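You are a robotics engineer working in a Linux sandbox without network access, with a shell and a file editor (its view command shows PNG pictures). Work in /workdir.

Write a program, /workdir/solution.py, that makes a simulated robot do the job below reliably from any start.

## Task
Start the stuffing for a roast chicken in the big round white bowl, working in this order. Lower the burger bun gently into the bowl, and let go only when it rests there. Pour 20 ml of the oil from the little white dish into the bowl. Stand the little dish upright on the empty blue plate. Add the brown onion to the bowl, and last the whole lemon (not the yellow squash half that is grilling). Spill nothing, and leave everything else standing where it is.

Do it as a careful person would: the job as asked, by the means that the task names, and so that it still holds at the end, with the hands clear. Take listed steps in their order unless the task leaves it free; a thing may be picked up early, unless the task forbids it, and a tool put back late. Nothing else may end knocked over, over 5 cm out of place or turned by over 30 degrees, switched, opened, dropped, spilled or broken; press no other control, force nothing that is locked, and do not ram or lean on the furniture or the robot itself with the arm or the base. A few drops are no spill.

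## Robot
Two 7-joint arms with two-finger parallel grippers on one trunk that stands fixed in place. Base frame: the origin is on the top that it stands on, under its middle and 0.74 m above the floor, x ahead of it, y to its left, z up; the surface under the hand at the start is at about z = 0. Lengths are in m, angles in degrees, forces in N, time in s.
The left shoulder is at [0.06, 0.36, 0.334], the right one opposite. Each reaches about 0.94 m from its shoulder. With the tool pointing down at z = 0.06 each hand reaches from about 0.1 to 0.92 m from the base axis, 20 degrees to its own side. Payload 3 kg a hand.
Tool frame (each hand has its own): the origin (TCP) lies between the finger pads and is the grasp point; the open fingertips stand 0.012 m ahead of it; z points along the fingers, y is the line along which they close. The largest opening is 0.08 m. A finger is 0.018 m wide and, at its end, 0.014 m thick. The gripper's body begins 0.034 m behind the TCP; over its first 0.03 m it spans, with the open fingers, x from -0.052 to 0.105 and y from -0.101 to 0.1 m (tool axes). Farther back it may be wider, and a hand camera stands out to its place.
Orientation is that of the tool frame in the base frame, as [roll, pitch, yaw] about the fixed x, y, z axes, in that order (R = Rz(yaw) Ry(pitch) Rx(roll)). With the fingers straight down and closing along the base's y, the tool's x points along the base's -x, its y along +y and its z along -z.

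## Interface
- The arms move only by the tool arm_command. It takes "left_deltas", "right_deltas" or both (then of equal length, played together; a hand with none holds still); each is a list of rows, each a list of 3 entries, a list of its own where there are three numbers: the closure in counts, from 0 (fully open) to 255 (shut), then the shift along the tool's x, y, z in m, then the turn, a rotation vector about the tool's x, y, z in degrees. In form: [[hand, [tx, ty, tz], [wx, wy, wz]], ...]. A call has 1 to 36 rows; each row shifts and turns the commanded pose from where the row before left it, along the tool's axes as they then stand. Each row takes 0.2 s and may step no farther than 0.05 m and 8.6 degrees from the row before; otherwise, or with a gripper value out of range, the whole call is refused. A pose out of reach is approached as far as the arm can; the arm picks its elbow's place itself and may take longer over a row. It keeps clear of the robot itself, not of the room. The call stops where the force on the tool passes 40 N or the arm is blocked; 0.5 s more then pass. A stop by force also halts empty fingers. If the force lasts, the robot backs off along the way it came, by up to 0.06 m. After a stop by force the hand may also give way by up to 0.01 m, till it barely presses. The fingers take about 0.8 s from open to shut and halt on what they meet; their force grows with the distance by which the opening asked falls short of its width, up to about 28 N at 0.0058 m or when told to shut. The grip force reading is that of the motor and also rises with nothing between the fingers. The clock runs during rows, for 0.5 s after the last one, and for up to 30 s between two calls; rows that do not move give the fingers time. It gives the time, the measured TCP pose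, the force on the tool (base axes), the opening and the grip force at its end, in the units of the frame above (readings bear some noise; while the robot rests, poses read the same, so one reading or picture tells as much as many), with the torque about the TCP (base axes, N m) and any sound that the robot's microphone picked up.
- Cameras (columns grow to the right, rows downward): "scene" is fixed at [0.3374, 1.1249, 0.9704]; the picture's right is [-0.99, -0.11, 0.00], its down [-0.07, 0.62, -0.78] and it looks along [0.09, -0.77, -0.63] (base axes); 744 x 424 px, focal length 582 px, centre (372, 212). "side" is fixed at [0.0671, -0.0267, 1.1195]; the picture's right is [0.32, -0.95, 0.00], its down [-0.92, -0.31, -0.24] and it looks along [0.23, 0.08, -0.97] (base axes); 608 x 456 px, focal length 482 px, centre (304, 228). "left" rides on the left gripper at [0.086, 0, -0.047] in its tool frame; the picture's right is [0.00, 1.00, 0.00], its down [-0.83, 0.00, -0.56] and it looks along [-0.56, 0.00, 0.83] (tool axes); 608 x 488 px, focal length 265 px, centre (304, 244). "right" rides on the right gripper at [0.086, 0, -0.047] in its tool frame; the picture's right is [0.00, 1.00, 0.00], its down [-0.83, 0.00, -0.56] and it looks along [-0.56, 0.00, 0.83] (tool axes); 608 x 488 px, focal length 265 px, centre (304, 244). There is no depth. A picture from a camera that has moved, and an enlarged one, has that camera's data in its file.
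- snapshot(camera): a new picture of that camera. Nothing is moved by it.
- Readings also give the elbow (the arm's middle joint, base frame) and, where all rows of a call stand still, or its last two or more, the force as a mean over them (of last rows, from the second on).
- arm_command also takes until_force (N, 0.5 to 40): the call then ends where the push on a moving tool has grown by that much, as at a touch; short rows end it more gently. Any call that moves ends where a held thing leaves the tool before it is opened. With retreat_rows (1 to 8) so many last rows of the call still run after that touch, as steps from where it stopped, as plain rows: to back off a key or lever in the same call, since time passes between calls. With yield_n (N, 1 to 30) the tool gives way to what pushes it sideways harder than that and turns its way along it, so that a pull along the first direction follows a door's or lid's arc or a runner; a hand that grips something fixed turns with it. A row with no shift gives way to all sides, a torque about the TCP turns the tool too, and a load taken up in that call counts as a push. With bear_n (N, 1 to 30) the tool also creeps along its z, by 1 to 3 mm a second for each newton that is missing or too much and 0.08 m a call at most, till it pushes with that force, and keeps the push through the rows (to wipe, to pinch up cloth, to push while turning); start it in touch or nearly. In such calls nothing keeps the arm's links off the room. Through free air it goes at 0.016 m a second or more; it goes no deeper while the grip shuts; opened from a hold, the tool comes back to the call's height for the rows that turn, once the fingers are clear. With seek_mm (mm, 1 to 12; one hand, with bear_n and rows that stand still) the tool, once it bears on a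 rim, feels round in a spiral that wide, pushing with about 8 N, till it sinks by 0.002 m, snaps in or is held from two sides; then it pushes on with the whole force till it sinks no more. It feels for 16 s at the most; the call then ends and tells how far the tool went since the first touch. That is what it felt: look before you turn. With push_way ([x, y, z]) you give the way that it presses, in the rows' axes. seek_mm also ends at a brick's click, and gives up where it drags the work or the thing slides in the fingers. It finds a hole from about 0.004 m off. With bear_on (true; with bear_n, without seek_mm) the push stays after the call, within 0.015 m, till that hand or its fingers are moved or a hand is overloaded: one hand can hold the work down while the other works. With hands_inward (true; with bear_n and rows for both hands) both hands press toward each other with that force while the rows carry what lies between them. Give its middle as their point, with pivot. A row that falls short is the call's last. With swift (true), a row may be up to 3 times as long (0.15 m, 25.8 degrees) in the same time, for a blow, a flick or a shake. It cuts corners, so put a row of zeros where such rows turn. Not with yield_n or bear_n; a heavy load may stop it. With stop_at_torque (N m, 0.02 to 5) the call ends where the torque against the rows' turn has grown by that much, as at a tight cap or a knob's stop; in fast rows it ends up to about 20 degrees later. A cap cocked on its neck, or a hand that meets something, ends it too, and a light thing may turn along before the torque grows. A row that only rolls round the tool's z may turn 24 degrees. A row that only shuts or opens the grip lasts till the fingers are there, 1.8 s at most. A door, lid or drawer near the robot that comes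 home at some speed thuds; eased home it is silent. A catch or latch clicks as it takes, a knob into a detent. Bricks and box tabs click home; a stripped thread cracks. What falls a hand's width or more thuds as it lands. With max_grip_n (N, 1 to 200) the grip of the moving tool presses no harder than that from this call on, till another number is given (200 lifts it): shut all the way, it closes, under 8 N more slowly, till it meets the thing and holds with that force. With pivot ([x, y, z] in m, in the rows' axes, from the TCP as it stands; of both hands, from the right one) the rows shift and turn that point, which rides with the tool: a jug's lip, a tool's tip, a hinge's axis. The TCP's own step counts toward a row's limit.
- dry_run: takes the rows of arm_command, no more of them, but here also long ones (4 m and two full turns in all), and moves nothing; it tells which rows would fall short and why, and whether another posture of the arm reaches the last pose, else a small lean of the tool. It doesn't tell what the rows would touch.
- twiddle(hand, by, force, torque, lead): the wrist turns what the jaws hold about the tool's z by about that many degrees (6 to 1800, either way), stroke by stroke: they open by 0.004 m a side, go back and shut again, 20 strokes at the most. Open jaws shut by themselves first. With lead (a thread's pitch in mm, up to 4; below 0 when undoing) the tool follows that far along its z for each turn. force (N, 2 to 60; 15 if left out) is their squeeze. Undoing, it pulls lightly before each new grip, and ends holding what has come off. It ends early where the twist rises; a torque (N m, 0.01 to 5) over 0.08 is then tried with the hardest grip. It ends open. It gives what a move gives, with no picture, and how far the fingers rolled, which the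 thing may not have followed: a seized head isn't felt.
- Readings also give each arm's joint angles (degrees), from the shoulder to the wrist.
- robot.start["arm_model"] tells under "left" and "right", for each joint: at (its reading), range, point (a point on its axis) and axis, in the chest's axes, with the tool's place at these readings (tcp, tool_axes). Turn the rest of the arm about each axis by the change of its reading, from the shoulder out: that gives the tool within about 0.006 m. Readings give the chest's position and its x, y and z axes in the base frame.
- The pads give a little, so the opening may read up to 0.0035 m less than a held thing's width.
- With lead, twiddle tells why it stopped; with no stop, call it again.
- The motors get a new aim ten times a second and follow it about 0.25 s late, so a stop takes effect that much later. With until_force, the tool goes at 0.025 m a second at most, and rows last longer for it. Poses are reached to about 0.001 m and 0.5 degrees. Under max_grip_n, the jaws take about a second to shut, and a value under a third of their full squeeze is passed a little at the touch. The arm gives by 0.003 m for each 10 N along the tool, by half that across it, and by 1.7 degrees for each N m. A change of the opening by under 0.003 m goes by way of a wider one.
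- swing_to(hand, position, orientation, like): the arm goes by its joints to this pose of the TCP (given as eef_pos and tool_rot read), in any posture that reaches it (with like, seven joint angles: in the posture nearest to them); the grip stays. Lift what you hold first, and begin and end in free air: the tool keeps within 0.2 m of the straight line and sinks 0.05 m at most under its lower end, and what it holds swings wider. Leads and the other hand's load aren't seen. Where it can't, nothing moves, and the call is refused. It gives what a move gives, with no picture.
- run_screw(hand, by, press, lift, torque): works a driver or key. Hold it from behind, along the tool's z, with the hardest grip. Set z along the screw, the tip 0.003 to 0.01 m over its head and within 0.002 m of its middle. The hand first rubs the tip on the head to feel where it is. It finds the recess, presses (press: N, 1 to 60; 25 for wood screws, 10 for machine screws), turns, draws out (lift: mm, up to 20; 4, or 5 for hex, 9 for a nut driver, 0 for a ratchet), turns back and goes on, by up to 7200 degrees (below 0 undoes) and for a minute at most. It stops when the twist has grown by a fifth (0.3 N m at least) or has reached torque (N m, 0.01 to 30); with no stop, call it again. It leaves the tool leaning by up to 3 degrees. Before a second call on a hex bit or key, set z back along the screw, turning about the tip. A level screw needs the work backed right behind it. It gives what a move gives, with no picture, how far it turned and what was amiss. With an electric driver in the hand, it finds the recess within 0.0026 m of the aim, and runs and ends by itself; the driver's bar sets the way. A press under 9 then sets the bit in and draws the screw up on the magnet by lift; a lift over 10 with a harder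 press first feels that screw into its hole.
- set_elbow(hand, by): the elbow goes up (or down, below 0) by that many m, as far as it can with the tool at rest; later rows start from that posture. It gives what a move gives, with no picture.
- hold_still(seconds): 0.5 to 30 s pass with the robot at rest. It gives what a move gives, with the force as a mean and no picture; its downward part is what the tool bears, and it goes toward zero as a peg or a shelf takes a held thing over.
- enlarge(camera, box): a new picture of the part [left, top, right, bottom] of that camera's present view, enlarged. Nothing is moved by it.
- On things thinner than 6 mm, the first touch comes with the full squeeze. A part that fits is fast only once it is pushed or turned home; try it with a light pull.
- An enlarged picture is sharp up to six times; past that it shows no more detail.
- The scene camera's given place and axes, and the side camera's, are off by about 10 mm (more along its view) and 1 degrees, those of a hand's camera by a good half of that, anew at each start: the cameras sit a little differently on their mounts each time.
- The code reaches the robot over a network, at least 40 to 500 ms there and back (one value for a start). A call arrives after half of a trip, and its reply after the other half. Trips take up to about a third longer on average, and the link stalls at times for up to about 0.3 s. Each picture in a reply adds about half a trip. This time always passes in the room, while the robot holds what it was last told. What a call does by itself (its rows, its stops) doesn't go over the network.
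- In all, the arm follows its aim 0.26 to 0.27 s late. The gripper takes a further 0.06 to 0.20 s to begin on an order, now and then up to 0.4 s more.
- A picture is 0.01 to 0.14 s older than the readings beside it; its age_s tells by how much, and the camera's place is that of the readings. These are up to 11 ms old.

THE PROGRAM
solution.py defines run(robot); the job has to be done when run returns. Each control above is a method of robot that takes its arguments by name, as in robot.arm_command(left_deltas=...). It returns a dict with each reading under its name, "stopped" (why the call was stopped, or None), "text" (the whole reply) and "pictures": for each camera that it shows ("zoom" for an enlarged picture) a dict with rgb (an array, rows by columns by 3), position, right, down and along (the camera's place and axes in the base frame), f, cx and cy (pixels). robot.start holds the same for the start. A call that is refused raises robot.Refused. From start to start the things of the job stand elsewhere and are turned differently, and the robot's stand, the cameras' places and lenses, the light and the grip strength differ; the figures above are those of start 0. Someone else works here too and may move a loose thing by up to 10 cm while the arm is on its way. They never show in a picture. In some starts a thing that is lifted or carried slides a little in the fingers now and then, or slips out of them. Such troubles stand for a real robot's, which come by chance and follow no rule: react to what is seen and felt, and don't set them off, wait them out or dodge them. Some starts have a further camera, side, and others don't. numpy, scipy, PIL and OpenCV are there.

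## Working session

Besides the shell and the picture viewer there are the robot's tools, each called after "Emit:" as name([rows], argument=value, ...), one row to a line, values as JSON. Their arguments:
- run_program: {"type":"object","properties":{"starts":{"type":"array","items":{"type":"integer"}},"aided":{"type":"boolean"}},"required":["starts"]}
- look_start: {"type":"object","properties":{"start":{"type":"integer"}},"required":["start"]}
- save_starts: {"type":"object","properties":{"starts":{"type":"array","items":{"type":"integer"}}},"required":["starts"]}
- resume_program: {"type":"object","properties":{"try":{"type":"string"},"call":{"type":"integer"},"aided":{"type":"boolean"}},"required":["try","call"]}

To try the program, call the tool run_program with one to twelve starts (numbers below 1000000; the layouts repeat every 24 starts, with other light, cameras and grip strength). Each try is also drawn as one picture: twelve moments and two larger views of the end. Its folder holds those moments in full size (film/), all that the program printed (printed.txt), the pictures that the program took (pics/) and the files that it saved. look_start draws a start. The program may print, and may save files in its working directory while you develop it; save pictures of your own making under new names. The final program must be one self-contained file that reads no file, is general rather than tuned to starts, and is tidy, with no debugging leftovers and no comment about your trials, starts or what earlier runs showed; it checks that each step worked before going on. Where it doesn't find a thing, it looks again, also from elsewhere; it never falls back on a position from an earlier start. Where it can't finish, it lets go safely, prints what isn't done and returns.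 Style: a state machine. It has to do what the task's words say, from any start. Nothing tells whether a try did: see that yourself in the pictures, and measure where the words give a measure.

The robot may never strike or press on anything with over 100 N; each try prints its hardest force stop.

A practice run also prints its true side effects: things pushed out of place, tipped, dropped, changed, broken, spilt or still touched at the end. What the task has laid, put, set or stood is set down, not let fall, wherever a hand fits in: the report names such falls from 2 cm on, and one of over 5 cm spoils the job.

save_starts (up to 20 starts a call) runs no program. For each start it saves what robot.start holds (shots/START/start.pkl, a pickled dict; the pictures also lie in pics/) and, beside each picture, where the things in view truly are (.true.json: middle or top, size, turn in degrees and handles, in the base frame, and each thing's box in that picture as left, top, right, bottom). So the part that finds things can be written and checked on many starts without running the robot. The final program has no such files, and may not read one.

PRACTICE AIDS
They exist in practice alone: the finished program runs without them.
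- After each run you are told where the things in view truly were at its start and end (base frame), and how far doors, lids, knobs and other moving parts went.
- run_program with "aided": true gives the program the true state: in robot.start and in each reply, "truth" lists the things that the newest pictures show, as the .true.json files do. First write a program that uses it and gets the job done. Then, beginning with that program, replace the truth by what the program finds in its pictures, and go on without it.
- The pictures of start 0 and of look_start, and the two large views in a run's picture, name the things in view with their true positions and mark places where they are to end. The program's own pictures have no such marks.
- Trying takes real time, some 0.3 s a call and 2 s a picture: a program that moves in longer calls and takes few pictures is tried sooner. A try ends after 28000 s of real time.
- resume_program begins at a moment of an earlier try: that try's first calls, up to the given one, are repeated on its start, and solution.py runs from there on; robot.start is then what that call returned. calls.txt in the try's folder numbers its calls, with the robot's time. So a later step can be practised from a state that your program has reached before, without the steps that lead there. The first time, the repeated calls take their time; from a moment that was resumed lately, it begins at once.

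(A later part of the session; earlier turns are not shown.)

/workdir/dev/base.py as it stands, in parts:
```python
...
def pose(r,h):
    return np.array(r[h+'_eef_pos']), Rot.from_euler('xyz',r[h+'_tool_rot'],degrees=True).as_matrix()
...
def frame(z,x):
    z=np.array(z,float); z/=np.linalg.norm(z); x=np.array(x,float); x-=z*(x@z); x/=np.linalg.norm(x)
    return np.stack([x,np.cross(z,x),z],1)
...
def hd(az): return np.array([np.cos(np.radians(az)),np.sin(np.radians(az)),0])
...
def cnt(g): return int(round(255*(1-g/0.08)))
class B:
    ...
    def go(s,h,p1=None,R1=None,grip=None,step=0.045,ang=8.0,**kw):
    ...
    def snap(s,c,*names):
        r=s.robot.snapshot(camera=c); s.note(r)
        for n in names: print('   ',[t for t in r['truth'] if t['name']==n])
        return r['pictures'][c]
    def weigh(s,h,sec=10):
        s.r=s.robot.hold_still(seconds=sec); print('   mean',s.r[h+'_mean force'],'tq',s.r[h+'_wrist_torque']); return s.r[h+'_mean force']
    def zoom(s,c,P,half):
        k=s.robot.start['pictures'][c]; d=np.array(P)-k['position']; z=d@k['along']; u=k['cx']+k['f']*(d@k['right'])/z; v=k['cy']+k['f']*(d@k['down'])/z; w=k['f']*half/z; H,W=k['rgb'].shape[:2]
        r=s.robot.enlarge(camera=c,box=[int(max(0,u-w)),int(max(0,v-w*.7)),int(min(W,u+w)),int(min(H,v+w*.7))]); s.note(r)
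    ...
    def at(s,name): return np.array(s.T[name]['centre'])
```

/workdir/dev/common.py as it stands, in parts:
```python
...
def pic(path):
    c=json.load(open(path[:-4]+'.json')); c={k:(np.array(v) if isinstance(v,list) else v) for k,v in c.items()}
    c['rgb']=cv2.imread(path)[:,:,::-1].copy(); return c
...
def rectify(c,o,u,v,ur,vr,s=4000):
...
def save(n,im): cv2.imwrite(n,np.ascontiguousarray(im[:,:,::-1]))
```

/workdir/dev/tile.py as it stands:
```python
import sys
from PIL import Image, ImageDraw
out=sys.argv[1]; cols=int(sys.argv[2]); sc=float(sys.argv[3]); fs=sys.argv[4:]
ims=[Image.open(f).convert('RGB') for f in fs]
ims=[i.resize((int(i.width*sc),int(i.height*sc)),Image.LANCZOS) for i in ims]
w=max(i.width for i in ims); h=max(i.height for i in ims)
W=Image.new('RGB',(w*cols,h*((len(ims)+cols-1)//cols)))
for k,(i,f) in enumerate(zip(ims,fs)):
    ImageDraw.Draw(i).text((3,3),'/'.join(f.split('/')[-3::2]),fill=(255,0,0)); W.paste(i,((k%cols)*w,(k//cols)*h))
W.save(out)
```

Emit:
resume_program(try="runs/005_start10", call=6, aided=true)

```text
start 10: the program ran to its end; ended at 132 s after 42 calls; force stops 0; side effects: none; picture: runs/006_start10/film.png
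truly, at the start (base frame, m): burger bun middle [0.37, 0.228, 0.138]; white vegetable bowl middle [0.549, -0.077, 0.033], turned -13.0 degrees; white oil dish middle [0.247, -0.287, 0.015], turned 79.0 degrees; blue meat plate middle [0.63, 0.21, 0.013], turned -90.0 degrees; onion middle [0.31, 0.332, 0.039], turned -94.0 degrees; lemon middle [0.272, -0.099, 0.029]; yellow squash half middle [0.537, 0.48, 0.209], turned -90.0 degrees; drink can middle [0.37, 0.23, 0.058], turned -90.0 degrees; lid middle [0.7, -0.43, 0.282], turned -70.0 degrees; thick chicken breast middle [0.608, 0.585, 0.216]; pepper mill middle [0.72, -0.35, 0.09], turned -90.0 degrees; barbecue sauce bottle flip lid middle [0.43, -0.44, 0.2], turned to -0.0 degrees (shut 0.0, open 150.0); salt shaker middle [0.63, -0.34, 0.044], turned -90.0 degrees; olive oil bottle middle [0.7, -0.43, 0.144], turned -70.0 degrees; cast iron grate middle [0.615, 0.682, 0.193], turned -85.0 degrees; dial middle [0.55, -0.43, 0.048], turned to 0.0 degrees (shut 0.0, open 355.0)
truly, at the end (base frame, m): burger bun middle [0.372, 0.227, 0.138]; white vegetable bowl middle [0.549, -0.077, 0.033], turned -13.0 degrees; white oil dish middle [0.247, -0.287, 0.015], turned 79.0 degrees; blue meat plate middle [0.63, 0.21, 0.013], turned -90.0 degrees; onion middle [0.31, 0.332, 0.039], turned -94.0 degrees; lemon middle [0.272, -0.099, 0.029]; drink can middle [0.37, 0.23, 0.058], turned -90.0 degrees; yellow squash half middle [0.537, 0.48, 0.209], turned -90.0 degrees; thick chicken breast middle [0.608, 0.585, 0.216]; cast iron grate middle [0.615, 0.682, 0.193], turned -85.0 degrees; gas grill middle [0.615, 0.682, 0.103], turned -85.0 degrees
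truly, parts that move: barbecue sauce bottle flip lid turns from 0 (shut) to 150 (open) degrees: -0 at the start, -0 to -0 on the way, -0 at the end; dial turns from 0 (shut) to 355 (open) degrees: 0 at the start, 0 to 0 on the way, 0 at the end
  45  25 103  72  66 -51] 
    bun [0.371, 0.228, 0.138] 0.166 in tool [-0.001  0.006  0.04 ] n [-0.01 -0.01  1.  ]
right t 55.1 at [0.3961 0.1963 0.1406] err [-0.0003 -0.0003 -0.0004] 0.17 F [-0.1, 0.1, 0.3] gap 0.0214 3.3 J [ 21  45  25 103  72  66 -51] 
    bun [0.371, 0.229, 0.138] 0.166 in tool [-0.002  0.006  0.041] n [ 0.   -0.02  1.  ]
   mean [0.08, -0.13, 0.02] tq [0.03, 0.02, -0.01]
0.0164
right t 61.1 at [0.3962 0.1963 0.1807] err [-0.0002 -0.0003 -0.0003] 0.17 F [0.0, -0.4, -0.8] gap 0.0168 3.1 J [ 20  40  26 105  72  67 -48] 
    bun [0.373, 0.227, 0.167] 0.196 in tool [-0.002 -0.005  0.04 ] n [0.05 0.21 0.98]
   mean [-0.04, 0.02, -0.78] tq [0.01, -0.04, 0.01]
0.0157
    bun [0.373, 0.226, 0.165] 0.194 in tool [-0.001 -0.007  0.04 ] n [0.02 0.23 0.97]
right t 75.0 at [0.3959 0.1962 0.1405] err [-0.0005 -0.0004 -0.0005] 0.14 F [-0.8, -0.2, 0.9] gap 0.0149 3.3 J [ 21  45  26 103  72  66 -51] 
    bun [0.372, 0.228, 0.138] 0.166 in tool [-0.002  0.006  0.039] n [ 0.01 -0.04  1.  ]
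right t 76.7 at [0.396  0.1961 0.1404] err [-0.0004 -0.0005 -0.0006] 0.14 F [-0.4, 0.3, 0.1] gap 0.011 6.7 J [ 21  45  26 103  72  66 -51] 
    bun [0.371, 0.228, 0.138] 0.166 in tool [-0.001  0.006  0.04 ] n [ 0.02 -0.04  1.  ]
   mean [0.1, -0.22, 0.05] tq [0.01, -0.03, 0.01]
0.0098
right t 82.8 at [0.396  0.1965 0.1805] err [-0.0004 -0.0001 -0.0005] 0.17 F [-0.1, -0.2, -1.3] gap 0.0098 6.5 J [ 20  40  27 105  72  67 -48] 
    bun [0.373, 0.227, 0.167] 0.195 in tool [-0.002 -0.005  0.04 ] n [0.02 0.23 0.97]
   mean [0.03, 0.0, -0.69] tq [-0.02, -0.07, -0.02]
0.0098
    bun [0.373, 0.227, 0.166] 0.194 in tool [-0.002 -0.006  0.04 ] n [-0.01  0.27  0.96]
right t 96.1 at [0.3968 0.1967 0.1404] err [ 0.0004  0.0001 -0.0006] 0.22 F [0.0, -0.6, 0.8] gap 0.0097 6.1 J [ 21  45  25 103  72  67 -51] 
    bun [0.372, 0.228, 0.138] 0.166 in tool [-0.001  0.006  0.04 ] n [ 0.01 -0.03  1.  ]
right t 97.9 at [0.3966 0.1967 0.1404] err [ 0.0002  0.0001 -0.0006] 0.22 F [0.0, -0.4, -0.1] gap 0.0679 0.1 J [ 21  45  25 103  72  67 -51] 
    bun [0.372, 0.228, 0.138] 0.167 in tool [-0.001  0.006  0.039] n [ 0.03 -0.06  1.  ]
right t 100.5 at [0.4215 0.1662 0.1405] err [-0.0006  0.0002 -0.0005] 0.22 F [0.0, 0.0, 0.7] gap 0.0679 0.0 J [ 19  44  23 103  70  70 -51] 
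    bun [0.372, 0.227, 0.138] 0.167 in tool [-0.001  0.014  0.077] n [ 0.03 -0.06  1.  ]
   mean [0.04, -0.05, 0.04] tq [0.0, 0.01, 0.02]
    bun [0.372, 0.227, 0.138] 0.167 in tool [-0.001  0.014  0.077] n [ 0.03 -0.06  1.  ]
```

```bash
cd /workdir; d=$(ls -d runs/* | tail -1); echo $d; cut -c1-130 $d/printed.txt | head -30; python3 dev/tile.py dev/v.png 7 0.5 $(ls $d/pics/*.png | grep -v 000_)
```

```text
runs/006_start10
right t 12.9 at [0.3965 0.1965 0.1404] err [ 0.0001 -0.0001 -0.0006] 0.17 F [-0.3, 0.6, -0.4] gap 0.0399 1.7 J [ 20  45  26 103  7
    bun [0.371, 0.228, 0.138] 0.167 in tool [-0.001  0.006  0.04 ] n [-0.02  0.03  1.  ]
   mean [0.01, -0.1, 0.11] tq [0.0, 0.01, -0.02]
0.0326
right t 19.0 at [0.397  0.1961 0.1808] err [ 0.0006 -0.0005 -0.0002] 0.22 F [0.2, 0.5, -0.9] gap 0.0327 1.2 J [ 21  40  25 105  73
    bun [0.372, 0.228, 0.17] 0.199 in tool [-0.001 -0.002  0.042] n [0.09 0.16 0.98]
   mean [0.01, 0.09, -0.77] tq [0.01, -0.01, 0.0]
0.0274
    bun [0.373, 0.227, 0.165] 0.195 in tool [-0.001 -0.007  0.041] n [0.05 0.02 1.  ]
right t 32.3 at [0.3963 0.1964 0.141 ] err [-0.0001 -0.0002  0.    ] 0.17 F [0.4, -0.8, 1.4] gap 0.0274 1.6 J [ 21  45  25 103  72
    bun [0.371, 0.229, 0.138] 0.166 in tool [-0.002  0.006  0.041] n [-0.01 -0.    1.  ]
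right t 34.0 at [0.3962 0.1962 0.1404] err [-0.0002 -0.0004 -0.0006] 0.17 F [-0.1, 0.8, 0.3] gap 0.0265 2.2 J [ 21  45  25 103  72
    bun [0.371, 0.229, 0.138] 0.166 in tool [-0.002  0.006  0.041] n [ 0.   -0.02  1.  ]
   mean [0.06, -0.08, 0.36] tq [0.04, 0.02, 0.01]
0.0265
right t 40.1 at [0.3959 0.1961 0.1807] err [-0.0005 -0.0005 -0.0003] 0.14 F [-0.5, 0.0, -0.4] gap 0.0265 1.6 J [ 20  40  26 105  7
    bun [0.372, 0.228, 0.168] 0.197 in tool [-0.002 -0.004  0.042] n [0.06 0.19 0.98]
   mean [-0.06, 0.05, -0.83] tq [0.0, -0.02, 0.04]
0.0265
    bun [0.372, 0.227, 0.166] 0.196 in tool [-0.001 -0.006  0.041] n [0.05 0.2  0.98]
right t 53.4 at [0.396  0.196  0.1406] err [-0.0004 -0.0006 -0.0004] 0.17 F [1.0, -1.2, 0.2] gap 0.0265 1.6 J [ 21  45  25 103  72
    bun [0.371, 0.228, 0.138] 0.166 in tool [-0.001  0.006  0.04 ] n [-0.01 -0.01  1.  ]
right t 55.1 at [0.3961 0.1963 0.1406] err [-0.0003 -0.0003 -0.0004] 0.17 F [-0.1, 0.1, 0.3] gap 0.0214 3.3 J [ 21  45  25 103  72
    bun [0.371, 0.229, 0.138] 0.166 in tool [-0.002  0.006  0.041] n [ 0.   -0.02  1.  ]
   mean [0.08, -0.13, 0.02] tq [0.03, 0.02, -0.01]
0.0164
right t 61.1 at [0.3962 0.1963 0.1807] err [-0.0002 -0.0003 -0.0003] 0.17 F [0.0, -0.4, -0.8] gap 0.0168 3.1 J [ 20  40  26 105  7
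    bun [0.373, 0.227, 0.167] 0.196 in tool [-0.002 -0.005  0.04 ] n [0.05 0.21 0.98]
   mean [-0.04, 0.02, -0.78] tq [0.01, -0.04, 0.01]
0.0157
```

```bash
cd /workdir; d=runs/006_start10; ls $d/pics | grep png | tr '\n' ' '; python3 dev/tile.py dev/v.png 4 0.6 $(ls $d/pics/*right.png | grep -v 000_ | sed -n '1p;3p;7p;11p;15p;17p;18p;19p')
```

```text
008_right.png 011_right.png 015_right.png 018_right.png 020_right.png 022_right.png 026_right.png 029_right.png 031_right.png 033_right.png 037_right.png 040_right.png 042_right.png 044_right.png 048_right.png 051_right.png 053_right.png 055_right.png 058_right.png 061_right.png 
```

View /workdir/dev/v.png

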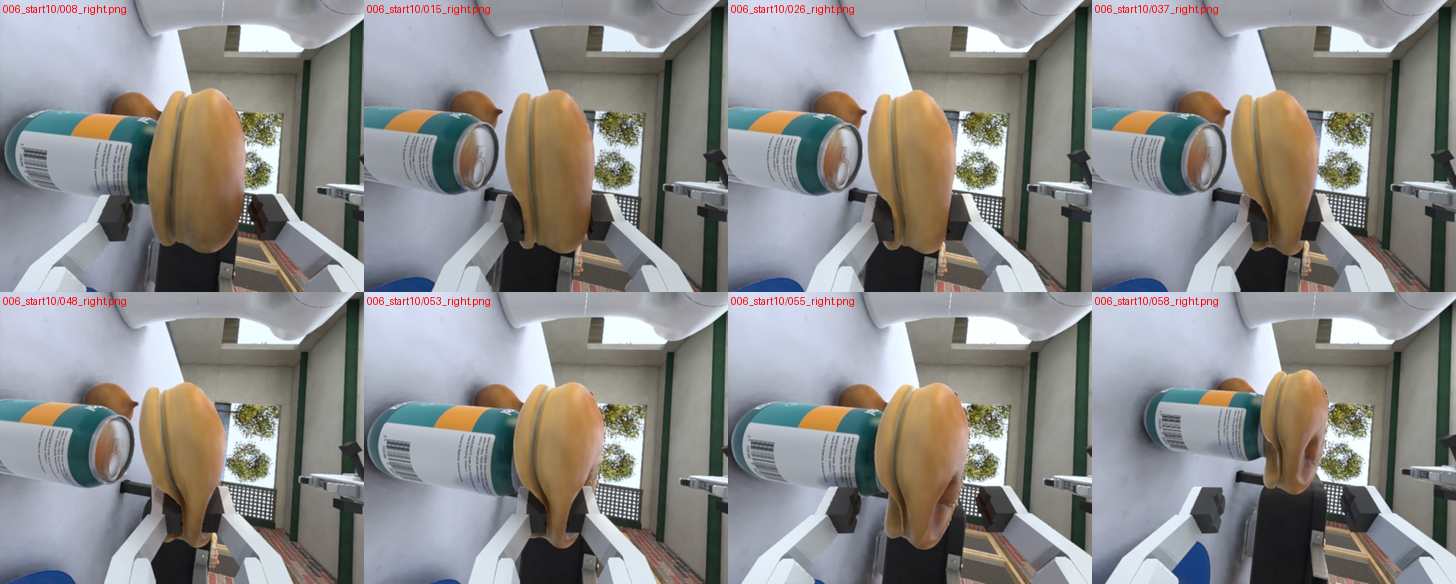

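```bash
cd /workdir; cat dev/base.py > solution.py; cat >> solution.py <<'EOF'
def run(robot):
    b=B(robot); N='burger bun'
    bun=b.at(N); bowl=b.at('white vegetable bowl')
    R=frame(-Z,[-1,0,0])
    def c(): 
        b.snap('left'); t=b.T[N]; k=np.array(t['corners']); n=np.linalg.svd(k-k.mean(0))[2][2]; n*=np.sign(n[2]); p,Q=pose(b.r,'left')
        print('    bun',t['centre'],t['top_z'],'in tool',(Q.T@(np.array(t['centre'])-p)).round(3),'n',n.round(2))
    G=np.r_[bun[:2],0]
    b.go('left',G+0.22*Z,R)
    for tip in (0.152,0.145,0.138):
        b.go('left',G+(tip+0.012)*Z,R,step=0.004); b.weigh('left',5); c()
        b.go('left',grip=255,max_grip_n=3); b.weigh('left',5); c()
        b.go('left',G+(tip+0.012+0.012)*Z,R,step=0.003); b.weigh('left',10); c(); b.zoom('scene',bun,0.12)
        b.go('left',G+(tip+0.012)*Z,R,step=0.003)
        b.go('left',grip=0)
        b.go('left',G+(tip+0.012+0.012)*Z,R,step=0.003); b.weigh('left',5); c()
EOF
```

```text
(no output)
```

Emit:
run_program(starts=[10], aided=true)

```text
start 10: the program ran to its end; ended at 130 s after 46 calls; force stops 0; side effects: bun was dropped, not set down; burger bun was let fall 9 cm into its place; picture: runs/007_start10/film.png
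truly, at the start (base frame, m): burger bun middle [0.37, 0.228, 0.138]; white vegetable bowl middle [0.549, -0.077, 0.033], turned -13.0 degrees; white oil dish middle [0.247, -0.287, 0.015], turned 79.0 degrees; blue meat plate middle [0.63, 0.21, 0.013], turned -90.0 degrees; onion middle [0.31, 0.332, 0.039], turned -94.0 degrees; lemon middle [0.272, -0.099, 0.029]; yellow squash half middle [0.537, 0.48, 0.209], turned -90.0 degrees; drink can middle [0.37, 0.23, 0.058], turned -90.0 degrees; lid middle [0.7, -0.43, 0.282], turned -70.0 degrees; thick chicken breast middle [0.608, 0.585, 0.216]; pepper mill middle [0.72, -0.35, 0.09], turned -90.0 degrees; barbecue sauce bottle flip lid middle [0.43, -0.44, 0.2], turned to -0.0 degrees (shut 0.0, open 150.0); salt shaker middle [0.63, -0.34, 0.044], turned -90.0 degrees; olive oil bottle middle [0.7, -0.43, 0.144], turned -70.0 degrees; cast iron grate middle [0.615, 0.682, 0.193], turned -85.0 degrees; dial middle [0.55, -0.43, 0.048], turned to 0.0 degrees (shut 0.0, open 355.0)
truly, at the end (base frame, m): burger bun middle [0.369, 0.091, 0.027]; white vegetable bowl middle [0.549, -0.077, 0.033], turned -13.0 degrees; white oil dish middle [0.247, -0.287, 0.015], turned 79.0 degrees; blue meat plate middle [0.63, 0.21, 0.013], turned -90.0 degrees; onion middle [0.31, 0.332, 0.039], turned -94.0 degrees; lemon middle [0.272, -0.099, 0.029]; drink can middle [0.37, 0.23, 0.058], turned -90.0 degrees; yellow squash half middle [0.537, 0.48, 0.209], turned -90.0 degrees; lid middle [0.7, -0.43, 0.282], turned -70.0 degrees; pepper mill middle [0.72, -0.35, 0.09], turned -90.0 degrees; barbecue sauce bottle flip lid middle [0.43, -0.44, 0.2], turned to -0.0 degrees (shut 0.0, open 150.0); salt shaker middle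 [0.63, -0.34, 0.044], turned -90.0 degrees; olive oil bottle middle [0.7, -0.43, 0.144], turned -70.0 degrees; thick chicken breast middle [0.608, 0.585, 0.216]; dial middle [0.55, -0.43, 0.048], turned to 0.0 degrees (shut 0.0, open 355.0)
truly, parts that move: barbecue sauce bottle flip lid turns from 0 (shut) to 150 (open) degrees: -0 at the start, -0 to -0 on the way, -0 at the end; dial turns from 0 (shut) to 355 (open) degrees: 0 at the start, 0 to 0 on the way, 0 at the end
57.2 at [0.3695 0.2279 0.1563] err [-0.0005 -0.0001 -0.0007] 0.3 F [0.2, 0.5, -0.1] gap 0.0053 0.1 J [ 13 -16  12 168   7  28  18] 
   mean [-0.05, -0.09, 0.01] tq [0.02, -0.01, 0.01]
    bun [0.369, 0.091, 0.027] 0.053 in tool [ 0.001 -0.136  0.13 ] n [-0.1   0.02  0.99]
left t 64.8 at [0.3692 0.228  0.1686] err [-0.0008  0.     -0.0004] 0.3 F [0.0, -1.0, -0.6] gap 0.0001 8.2 J [ 13 -19  12 167   8  31  18] 
   mean [-0.03, -0.01, 0.06] tq [0.01, 0.02, 0.01]
    bun [0.369, 0.091, 0.027] 0.053 in tool [ 0.001 -0.137  0.142] n [-0.1   0.02  0.99]
left t 77.8 at [0.3695 0.2277 0.1571] err [-0.0005 -0.0003  0.0001] 0.3 F [-0.3, 1.3, 0.1] gap 0.0001 7.9 J [ 13 -17  12 167   7  29  18] 
left t 79.5 at [0.3695 0.2277 0.1572] err [-0.0005 -0.0003  0.0002] 0.37 F [0.8, 0.3, 0.3] gap 0.08 0.0 J [ 13 -17  12 167   7  29  18] 
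left t 81.2 at [0.3694 0.228  0.1688] err [-0.0006  0.     -0.0002] 0.37 F [-0.8, 0.2, 0.5] gap 0.08 0.0 J [ 13 -19  12 167   8  32  18] 
   mean [0.02, 0.09, -0.01] tq [-0.01, 0.0, 0.0]
    bun [0.369, 0.091, 0.027] 0.053 in tool [ 0.001 -0.137  0.142] n [-0.1   0.02  0.99]
left t 88.9 at [0.3698 0.2279 0.1491] err [-0.0002 -0.0001 -0.0009] 0.37 F [-0.4, -0.9, 0.1] gap 0.08 0.1 J [ 13 -15  12 168   7  27  18] 
   mean [-0.1, 0.03, -0.03] tq [0.01, -0.04, 0.05]
    bun [0.369, 0.091, 0.027] 0.053 in tool [ 0.001 -0.136  0.123] n [-0.1   0.02  0.99]
left t 100.5 at [0.3696 0.228  0.1494] err [-0.0004  0.     -0.0006] 0.3 F [-0.8, 0.3, -0.9] gap 0.0002 14.6 J [ 13 -15  12 167   7  27  18] 
   mean [-0.06, 0.06, 0.0] tq [0.01, 0.0, 0.0]
    bun [0.369, 0.091, 0.027] 0.053 in tool [-0.    -0.137  0.123] n [-0.1   0.02  0.99]
left t 108.2 at [0.3698 0.228  0.1618] err [-0.0002  0.     -0.0002] 0.3 F [0.4, 0.3, 0.5] gap 0.0002 14.6 J [ 13 -17  12 167   8  30  18] 
   mean [0.1, -0.08, 0.02] tq [0.01, -0.03, 0.0]
    bun [0.369, 0.091, 0.027] 0.053 in tool [ 0.    -0.137  0.135] n [-0.1   0.02  0.99]
left t 121.1 at [0.3698 0.2278 0.1494] err [-0.0002 -0.0002 -0.0006] 0.24 F [0.5, 0.3, -0.5] gap 0.0002 14.4 J [ 13 -15  12 167   7  27  18] 
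left t 122.6 at [0.3697 0.2278 0.1494] err [-0.0003 -0.0002 -0.0006] 0.3 F [-0.3, -0.5, 0.8] gap 0.0801 0.0 J [ 13 -15  12 167   7  27  18] 
left t 124.3 at [0.3695 0.228  0.1615] err [-0.0005  0.     -0.0005] 0.3 F [0.2, -0.5, 0.4] gap 0.0801 0.0 J [ 13 -17  12 167   8  30  18] 
   mean [0.05, 0.06, 0.03] tq [0.0, 0.03, 0.02]
    bun [0.369, 0.091, 0.027] 0.053 in tool [-0.    -0.137  0.135] n [-0.1   0.02  0.99]
```

```bash
cd /workdir; d=$(ls -d runs/* | tail -1); echo $d; sed 's/err.*F \[/F [/; s/ J .*//' $d/printed.txt | head -24; python3 dev/tile.py dev/v.png 5 0.5 $(ls $d/pics/*.png | grep -v 000_)
```

```text
runs/007_start10
left t 1.7 at [0.3686 0.2288 0.2193] F [-0.2, 0.2, 0.4] gap 0.08 0.0
left t 5.2 at [0.3696 0.2277 0.1644] F [-0.2, -0.3, 1.8] gap 0.08 0.0
   mean [0.11, -0.14, 1.66] tq [0.0, -0.01, 0.03]
    bun [0.37, 0.228, 0.137] 0.166 in tool [-0.001  0.     0.027] n [-0.03 -0.01  1.  ]
left t 13.4 at [0.3696 0.2274 0.1642] F [-0.1, -0.1, 1.8] gap 0.0565 2.1
   mean [0.04, -0.11, 1.42] tq [0.0, 0.0, 0.04]
    bun [0.37, 0.228, 0.138] 0.167 in tool [-0.001  0.     0.026] n [-0.   -0.14  0.99]
left t 21.6 at [0.3696 0.2275 0.1757] F [-0.2, 0.7, -0.9] gap 0.0393 2.4
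   mean [0.01, 0.09, 0.6] tq [0.02, 0.0, -0.02]
    bun [0.372, 0.212, 0.137] 0.165 in tool [-0.002 -0.016  0.039] n [0.07 0.1  0.99]
left t 34.6 at [0.3703 0.2273 0.1647] F [-0.3, -0.3, 3.3] gap 0.0006 0.1
left t 36.1 at [0.37   0.2274 0.1641] F [0.0, -0.3, 0.4] gap 0.0798 0.3
left t 37.8 at [0.3694 0.2284 0.1756] F [0.1, 0.4, -0.7] gap 0.0797 0.1
   mean [-0.02, 0.03, 0.01] tq [-0.01, 0.01, 0.03]
    bun [0.369, 0.091, 0.027] 0.053 in tool [ 0.001 -0.137  0.149] n [-0.1   0.02  0.99]
left t 45.5 at [0.3694 0.2279 0.157 ] F [0.3, 0.7, 0.3] gap 0.0797 0.1
   mean [-0.02, -0.06, 0.05] tq [-0.02, -0.01, 0.01]
    bun [0.369, 0.091, 0.027] 0.053 in tool [ 0.001 -0.136  0.13 ] n [-0.1   0.02  0.99]
left t 57.2 at [0.3695 0.2279 0.1563] F [0.2, 0.5, -0.1] gap 0.0053 0.1
   mean [-0.05, -0.09, 0.01] tq [0.02, -0.01, 0.01]
    bun [0.369, 0.091, 0.027] 0.053 in tool [ 0.001 -0.136  0.13 ] n [-0.1   0.02  0.99]
left t 64.8 at [0.3692 0.228  0.1686] F [0.0, -1.0, -0.6] gap 0.0001 8.2
   mean [-0.03, -0.01, 0.06] tq [0.01, 0.02, 0.01]
    bun [0.369, 0.091, 0.027] 0.053 in tool [ 0.001 -0.137  0.142] n [-0.1   0.02  0.99]
```

View /workdir/dev/v.png

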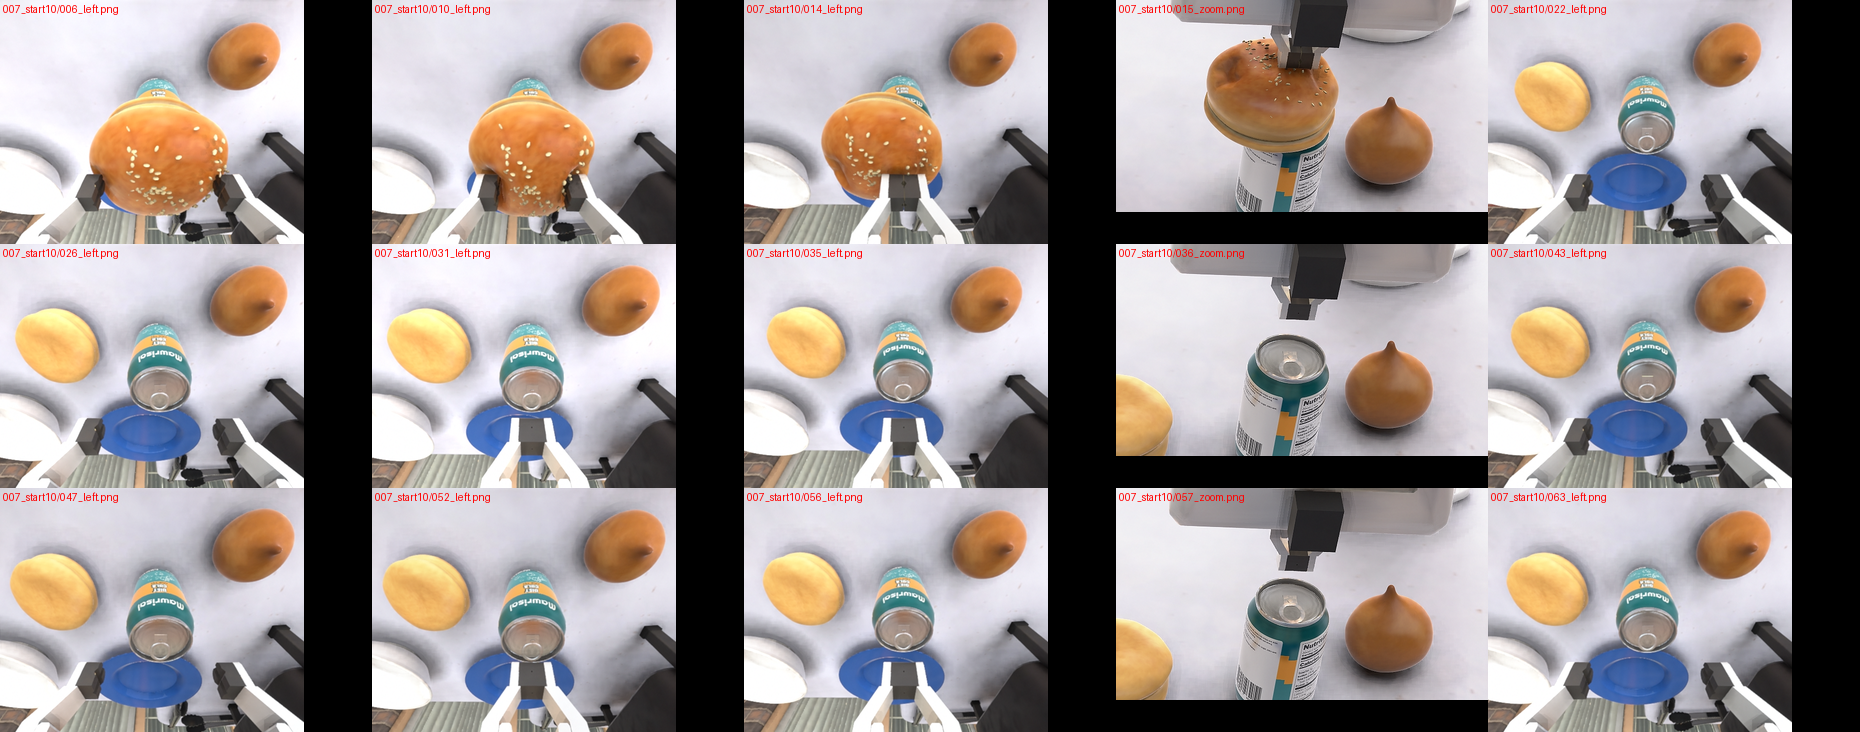

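```bash
cd /workdir; cat dev/base.py > solution.py; cat >> solution.py <<'EOF'
def run(robot):
    b=B(robot); D='white oil dish'
    dish=b.at(D); bowl=b.at('white vegetable bowl')
    def tl(az,t): 
        return frame(hd(az)*np.sin(np.radians(t))-Z*np.cos(np.radians(t)),-hd(az))
    def zoom(h,P,half):
        k=b.snap(h); d=np.array(P)-k['position']; z=d@k['along']; u=k['cx']+k['f']*(d@k['right'])/z; v=k['cy']+k['f']*(d@k['down'])/z; w=k['f']*half/z; H,W=k['rgb'].shape[:2]
        robot.enlarge(camera=h,box=[int(max(0,u-w)),int(max(0,v-w*.8)),int(min(W,u+w)),int(min(H,v+w*.8))])
    b.go('left',[0.40,0.55,0.45])
    az=100
    P=np.r_[dish[:2],0]-0.10*hd(az)
    b.go('right',P+0.2*Z,tl(az,30))
    b.go('right',P+0.04*Z,tl(az,30),step=0.02)
    zoom('right',dish,0.075)
    b.go('right',P+0.2*Z,tl(az,30))
    b.go('right',np.r_[dish[:2],0.06]+0.01*hd(az),tl(az,-34)); zoom('right',dish,0.06)
    b.go('right',np.r_[dish[:2],0.2],tl(az,0))
    az=80
    P=np.r_[bowl[:2],0]-0.17*hd(az)+[-0.03,0,0]
    az=np.degrees(np.arctan2(*(bowl[:2]-P[:2])[::-1]))
    b.go('right',P+0.25*Z,tl(az,30))
    b.go('right',P+0.25*Z,tl(az,30))
    az=135; P=np.r_[bowl[:2],0]-0.17*hd(az)
    az=30; P=np.r_[bowl[:2],0]-0.17*hd(az)
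    b.go('right',P+0.25*Z,tl(az,30))
    b.go('right',P+0.05*Z,tl(az,35),step=0.02)
    zoom('right',bowl,0.16)
    b.go('right',P+0.25*Z,tl(az,30))
    b.go('right',np.r_[bowl[:2],0.15],tl(az,-34)); b.snap('right')
EOF
```

```text
(no output)
```

Emit:
run_program(starts=[9], aided=true)

```text
start 9: the program ran to its end; ended at 32 s after 19 calls; force stops 0; side effects: none; picture: runs/008_start9/film.png
truly, at the start (base frame, m): burger bun middle [0.37, 0.228, 0.138]; white vegetable bowl middle [0.667, -0.127, 0.033], turned 77.0 degrees; white oil dish middle [0.453, -0.092, 0.015], turned 133.0 degrees; blue meat plate middle [0.63, 0.21, 0.013], turned -90.0 degrees; onion middle [0.316, 0.357, 0.039], turned -98.0 degrees; lemon middle [0.258, 0.105, 0.029]; yellow squash half middle [0.537, 0.48, 0.209], turned -90.0 degrees; lid middle [0.7, -0.43, 0.282], turned -70.0 degrees; thick chicken breast middle [0.608, 0.585, 0.216]; pepper mill middle [0.72, -0.35, 0.09], turned -90.0 degrees; salt shaker middle [0.63, -0.34, 0.044], turned -90.0 degrees; barbecue sauce bottle flip lid middle [0.43, -0.44, 0.2], turned to -0.0 degrees (shut 0.0, open 150.0); olive oil bottle middle [0.7, -0.43, 0.144], turned -70.0 degrees; drink can middle [0.37, 0.23, 0.058], turned -90.0 degrees; dial middle [0.55, -0.43, 0.048], turned to 0.0 degrees (shut 0.0, open 355.0); cast iron grate middle [0.615, 0.682, 0.193], turned -85.0 degrees
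truly, at the end (base frame, m): burger bun middle [0.37, 0.228, 0.138]; white vegetable bowl middle [0.667, -0.127, 0.033], turned 77.0 degrees; white oil dish middle [0.453, -0.092, 0.015], turned 133.0 degrees; blue meat plate middle [0.63, 0.21, 0.013], turned -90.0 degrees; onion middle [0.316, 0.357, 0.039], turned -98.0 degrees; lemon middle [0.258, 0.105, 0.029]; pepper mill middle [0.72, -0.35, 0.09], turned -90.0 degrees; salt shaker middle [0.63, -0.34, 0.044], turned -90.0 degrees; yellow squash half middle [0.537, 0.48, 0.209], turned -90.0 degrees; olive oil bottle middle [0.7, -0.43, 0.144], turned -70.0 degrees; thick chicken breast middle [0.608, 0.585, 0.216]; lid middle [0.7, -0.43, 0.282], turned -70.0 degrees; dial middle [0.55, -0.43, 0.048], turned to 0.0 degrees (shut 0.0, open 355.0); kitchen timer middle [0.55, -0.43, 0.017], turned -90.0 degrees; cast iron grate middle [0.615, 0.682, 0.193], turned -85.0 degrees; barbecue sauce bottle flip lid middle [0.43, -0.44, 0.2], turned to -0.0 degrees (shut 0.0, open 150.0)
truly, parts that move: barbecue sauce bottle flip lid turns from 0 (shut) to 150 (open) degrees: -0 at the start, -0 to -0 on the way, -0 at the end; dial turns from 0 (shut) to 355 (open) degrees: 0 at the start, 0 to 0 on the way, 0 at the end
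left t 2.9 at [0.4019 0.5469 0.4494] err [ 0.0019 -0.0031 -0.0006] 0.0 F [-0.3, 0.7, 0.3] gap 0.0801 0.1 J [-11 -32 -14 132  -7  80 -22] 
right t 6.2 at [ 0.4702 -0.1918  0.1975] err [-0.0002 -0.0013 -0.0025] 0.53 F [-0.6, 0.6, 0.5] gap 0.0798 0.0 J [  19   -4   -4  147   45   44 -121] 
right t 8.6 at [ 0.4699 -0.1886  0.0401] err [-0.0005  0.0019  0.0001] 0.3 F [-0.2, -0.2, -0.4] gap 0.0798 0.1 J [  17   22    1  141   69   32 -146] 
right t 11.7 at [ 0.4693 -0.1891  0.1999] err [-0.0011  0.0014 -0.0001] 0.3 F [-0.4, -0.3, -0.1] gap 0.0798 0.1 J [  18   -4   -2  147   45   44 -120] 
right t 14.3 at [ 0.4514 -0.0829  0.0613] err [ 0.0001 -0.0007  0.0013] 0.45 F [-0.2, 0.4, -0.2] gap 0.0798 0.1 J [ 46  27  -3 126 -34  53 -29] 
right t 17.1 at [ 0.4522 -0.0894  0.1993] err [-0.0008  0.0026 -0.0007] 0.14 F [0.1, -0.4, 0.7] gap 0.0798 0.0 J [ 32   0   3 141   0  39 -65] 
right t 19.0 at [ 0.6052 -0.2971  0.2485] err [-0.0023 -0.0027 -0.0015] 0.32 F [1.2, -0.9, 0.3] gap 0.0798 0.0 J [  15    4  -14  130   44   44 -102] 
right t 20.8 at [ 0.6042 -0.2974  0.2486] err [-0.0033 -0.003  -0.0014] 0.18 F [0.6, 0.1, -0.2] gap 0.0798 0.0 J [  15    3  -14  131   44   44 -102] 
right t 22.8 at [ 0.5192 -0.2113  0.2506] err [-0.0006  0.0007  0.0006] 0.26 F [0.4, -0.3, 0.3] gap 0.0798 0.2 J [ 18 -11   4 155  37   7 -43] 
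right t 25.5 at [ 0.5195 -0.2116  0.0496] err [-0.0003  0.0004 -0.0004] 0.19 F [-0.3, -0.8, 0.1] gap 0.0798 0.1 J [  40   25  -18  135  146   17 -148] 
right t 28.3 at [ 0.5191 -0.2124  0.2506] err [-0.0007 -0.0004  0.0006] 0.28 F [-0.3, 1.0, -0.9] gap 0.0798 0.0 J [ 13 -11  10 154  39   8 -44] 
right t 31.0 at [ 0.6659 -0.1267  0.1505] err [-0.0011  0.0003  0.0005] 0.1 F [0.0, 0.1, 0.8] gap 0.0798 0.1 J [ 15  56  12  58 -13 101  -3]
```

```bash
cd /workdir; d=$(ls -d runs/* | tail -1); echo $d; python3 dev/tile.py dev/v.png 4 0.8 $(ls $d/pics/*.png | grep -v 000_)
```

```text
runs/008_start9
```

View /workdir/dev/v.png

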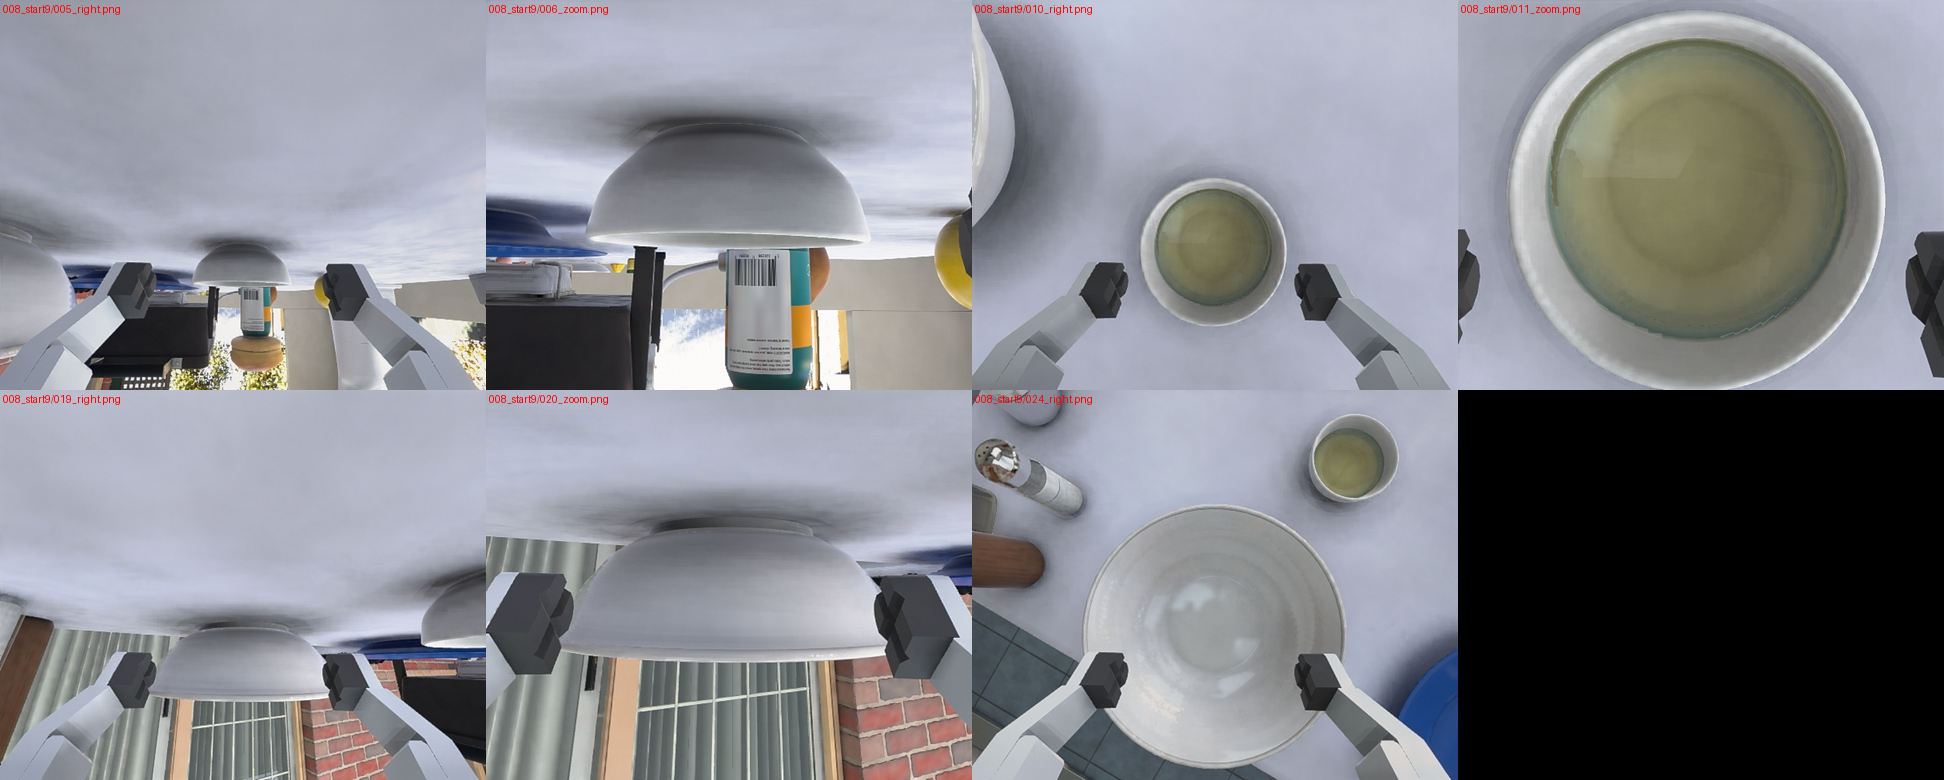

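```bash
cd /workdir/dev; python3 -c "
from common import *
ims=[]
c=pic(f'../runs/008_start9/pics/006_zoom.png'); o=np.array([0.453,-0.092,0]); d=o-c['position']; d[2]=0; print(c['position'],np.linalg.norm(d)); d/=np.linalg.norm(d)
a=rectify(c,o,np.cross(d,[0,0,1]),[0,0,1],(-0.06,0.06),(-0.01,0.04),10000)
c=pic(f'../runs/008_start9/pics/020_zoom.png'); o=np.array([0.667,-0.127,0]); d=o-c['position']; d[2]=0; print(c['position'],np.linalg.norm(d)); d/=np.linalg.norm(d)
b=rectify(c,o,np.cross(d,[0,0,1]),[0,0,1],(-0.12,0.12),(-0.01,0.08),5000)
save('v.png',np.vstack([a[:,:1200],b[:,:1200]]))
"
```

```text
[ 0.4868 -0.2853  0.0381] 0.19623284638408525
[ 0.4344 -0.2601  0.0402] 0.26798949606281214
```

View /workdir/dev/v.png

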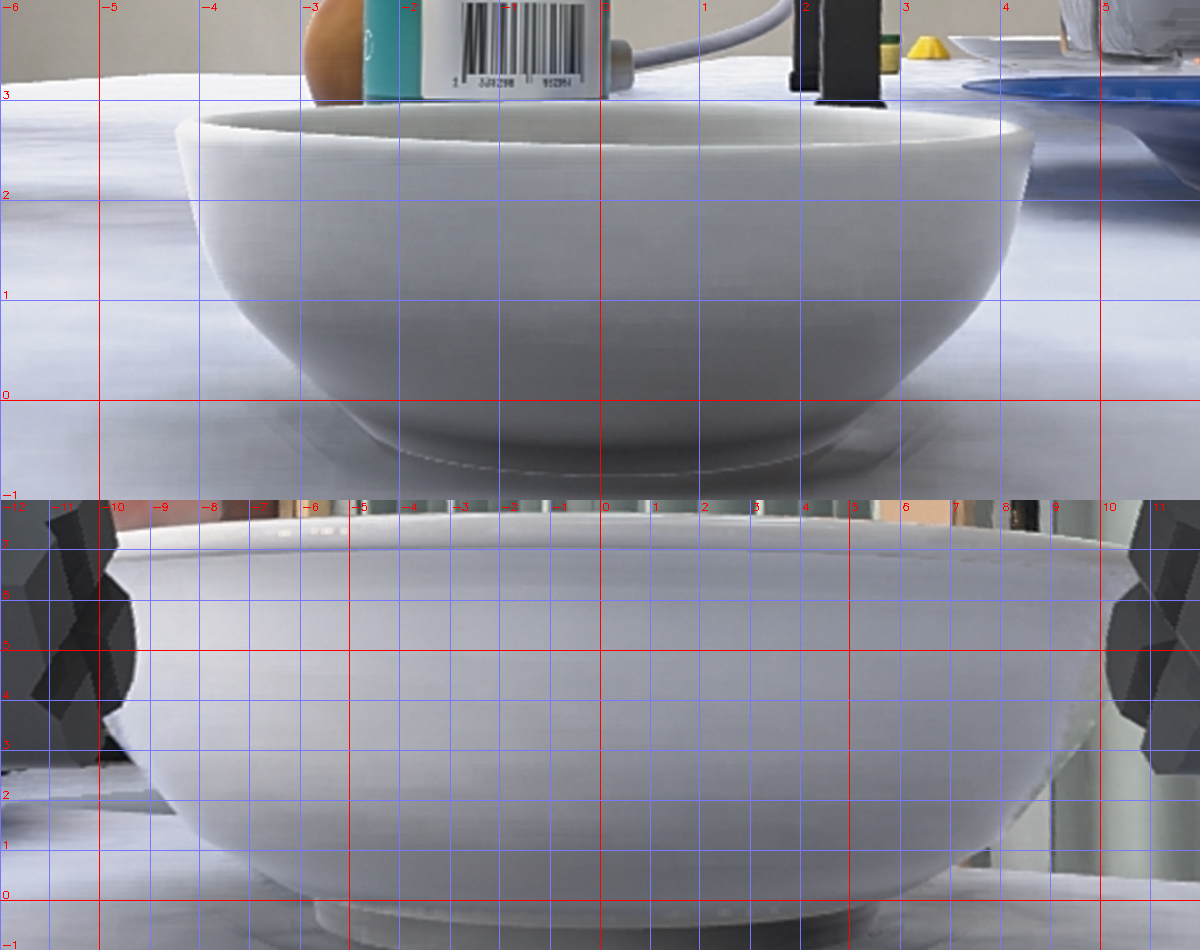

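```bash
cd /workdir; cat >> dev/base.py <<'EOF'
def rimgrip(phi,t,sg=1):
    u=hd(phi); z=-Z*np.cos(np.radians(t))-u*np.sin(np.radians(t))
    return frame(z,sg*np.cross(Z,u))
def turn(axis,deg): return Rot.from_rotvec(np.radians(deg)*np.array(axis)).as_matrix()
EOF
cat dev/base.py > solution.py; cat >> solution.py <<'EOF'
def run(robot):
    b=B(robot); D='white oil dish'
    dish=b.at(D); bowl=b.at('white vegetable bowl')
    def c():
        b.snap('right'); t=b.T[D]; print('    dish',t['centre'],t.get('tilt'),t.get('foot_top_z'),[k for k in t if k not in('name','centre','size','yaw','tilt','foot_top_z')])
    def w(n):
        v=[robot.hold_still(seconds=30)['right_mean force'][2] for i in range(n)]; print('   W',np.mean(v).round(3),v)
    b.go('left',[0.40,0.55,0.45])
    phi=-90; R=rimgrip(phi,10,-1); u=hd(phi)
    tip=np.r_[dish[:2],0.019]+0.0385*u; G=tip-0.012*R[:,2]
    b.go('right',G+0.15*Z,R,grip=cnt(0.024))
    b.go('right',G-0.03*R[:,2],R); c()
    b.go('right',G,R,step=0.005); c()
    b.go('right',grip=255,max_grip_n=10); c()
    b.go('right',grip=255,max_grip_n=200); c()
    b.go('right',G+0.02*Z,step=0.003); c()
    b.go('right',G+0.11*Z,step=0.01); c()
    lip0=np.r_[dish[:2],0.03]-0.041*u-G
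    L=np.r_[bowl[:2],0.11]
    b.go('right',L-lip0,step=0.012); c(); w(4)
    ax=np.cross(Z,-u); a=0
    for t in (10,14,18,22,26,30,34):
        while a<t:
            a+=2; Q=turn(ax,a); b.go('right',L-Q@lip0,Q@R,ang=0.5)
        c(); w(4); c()
EOF
```

```text
(no output)
```

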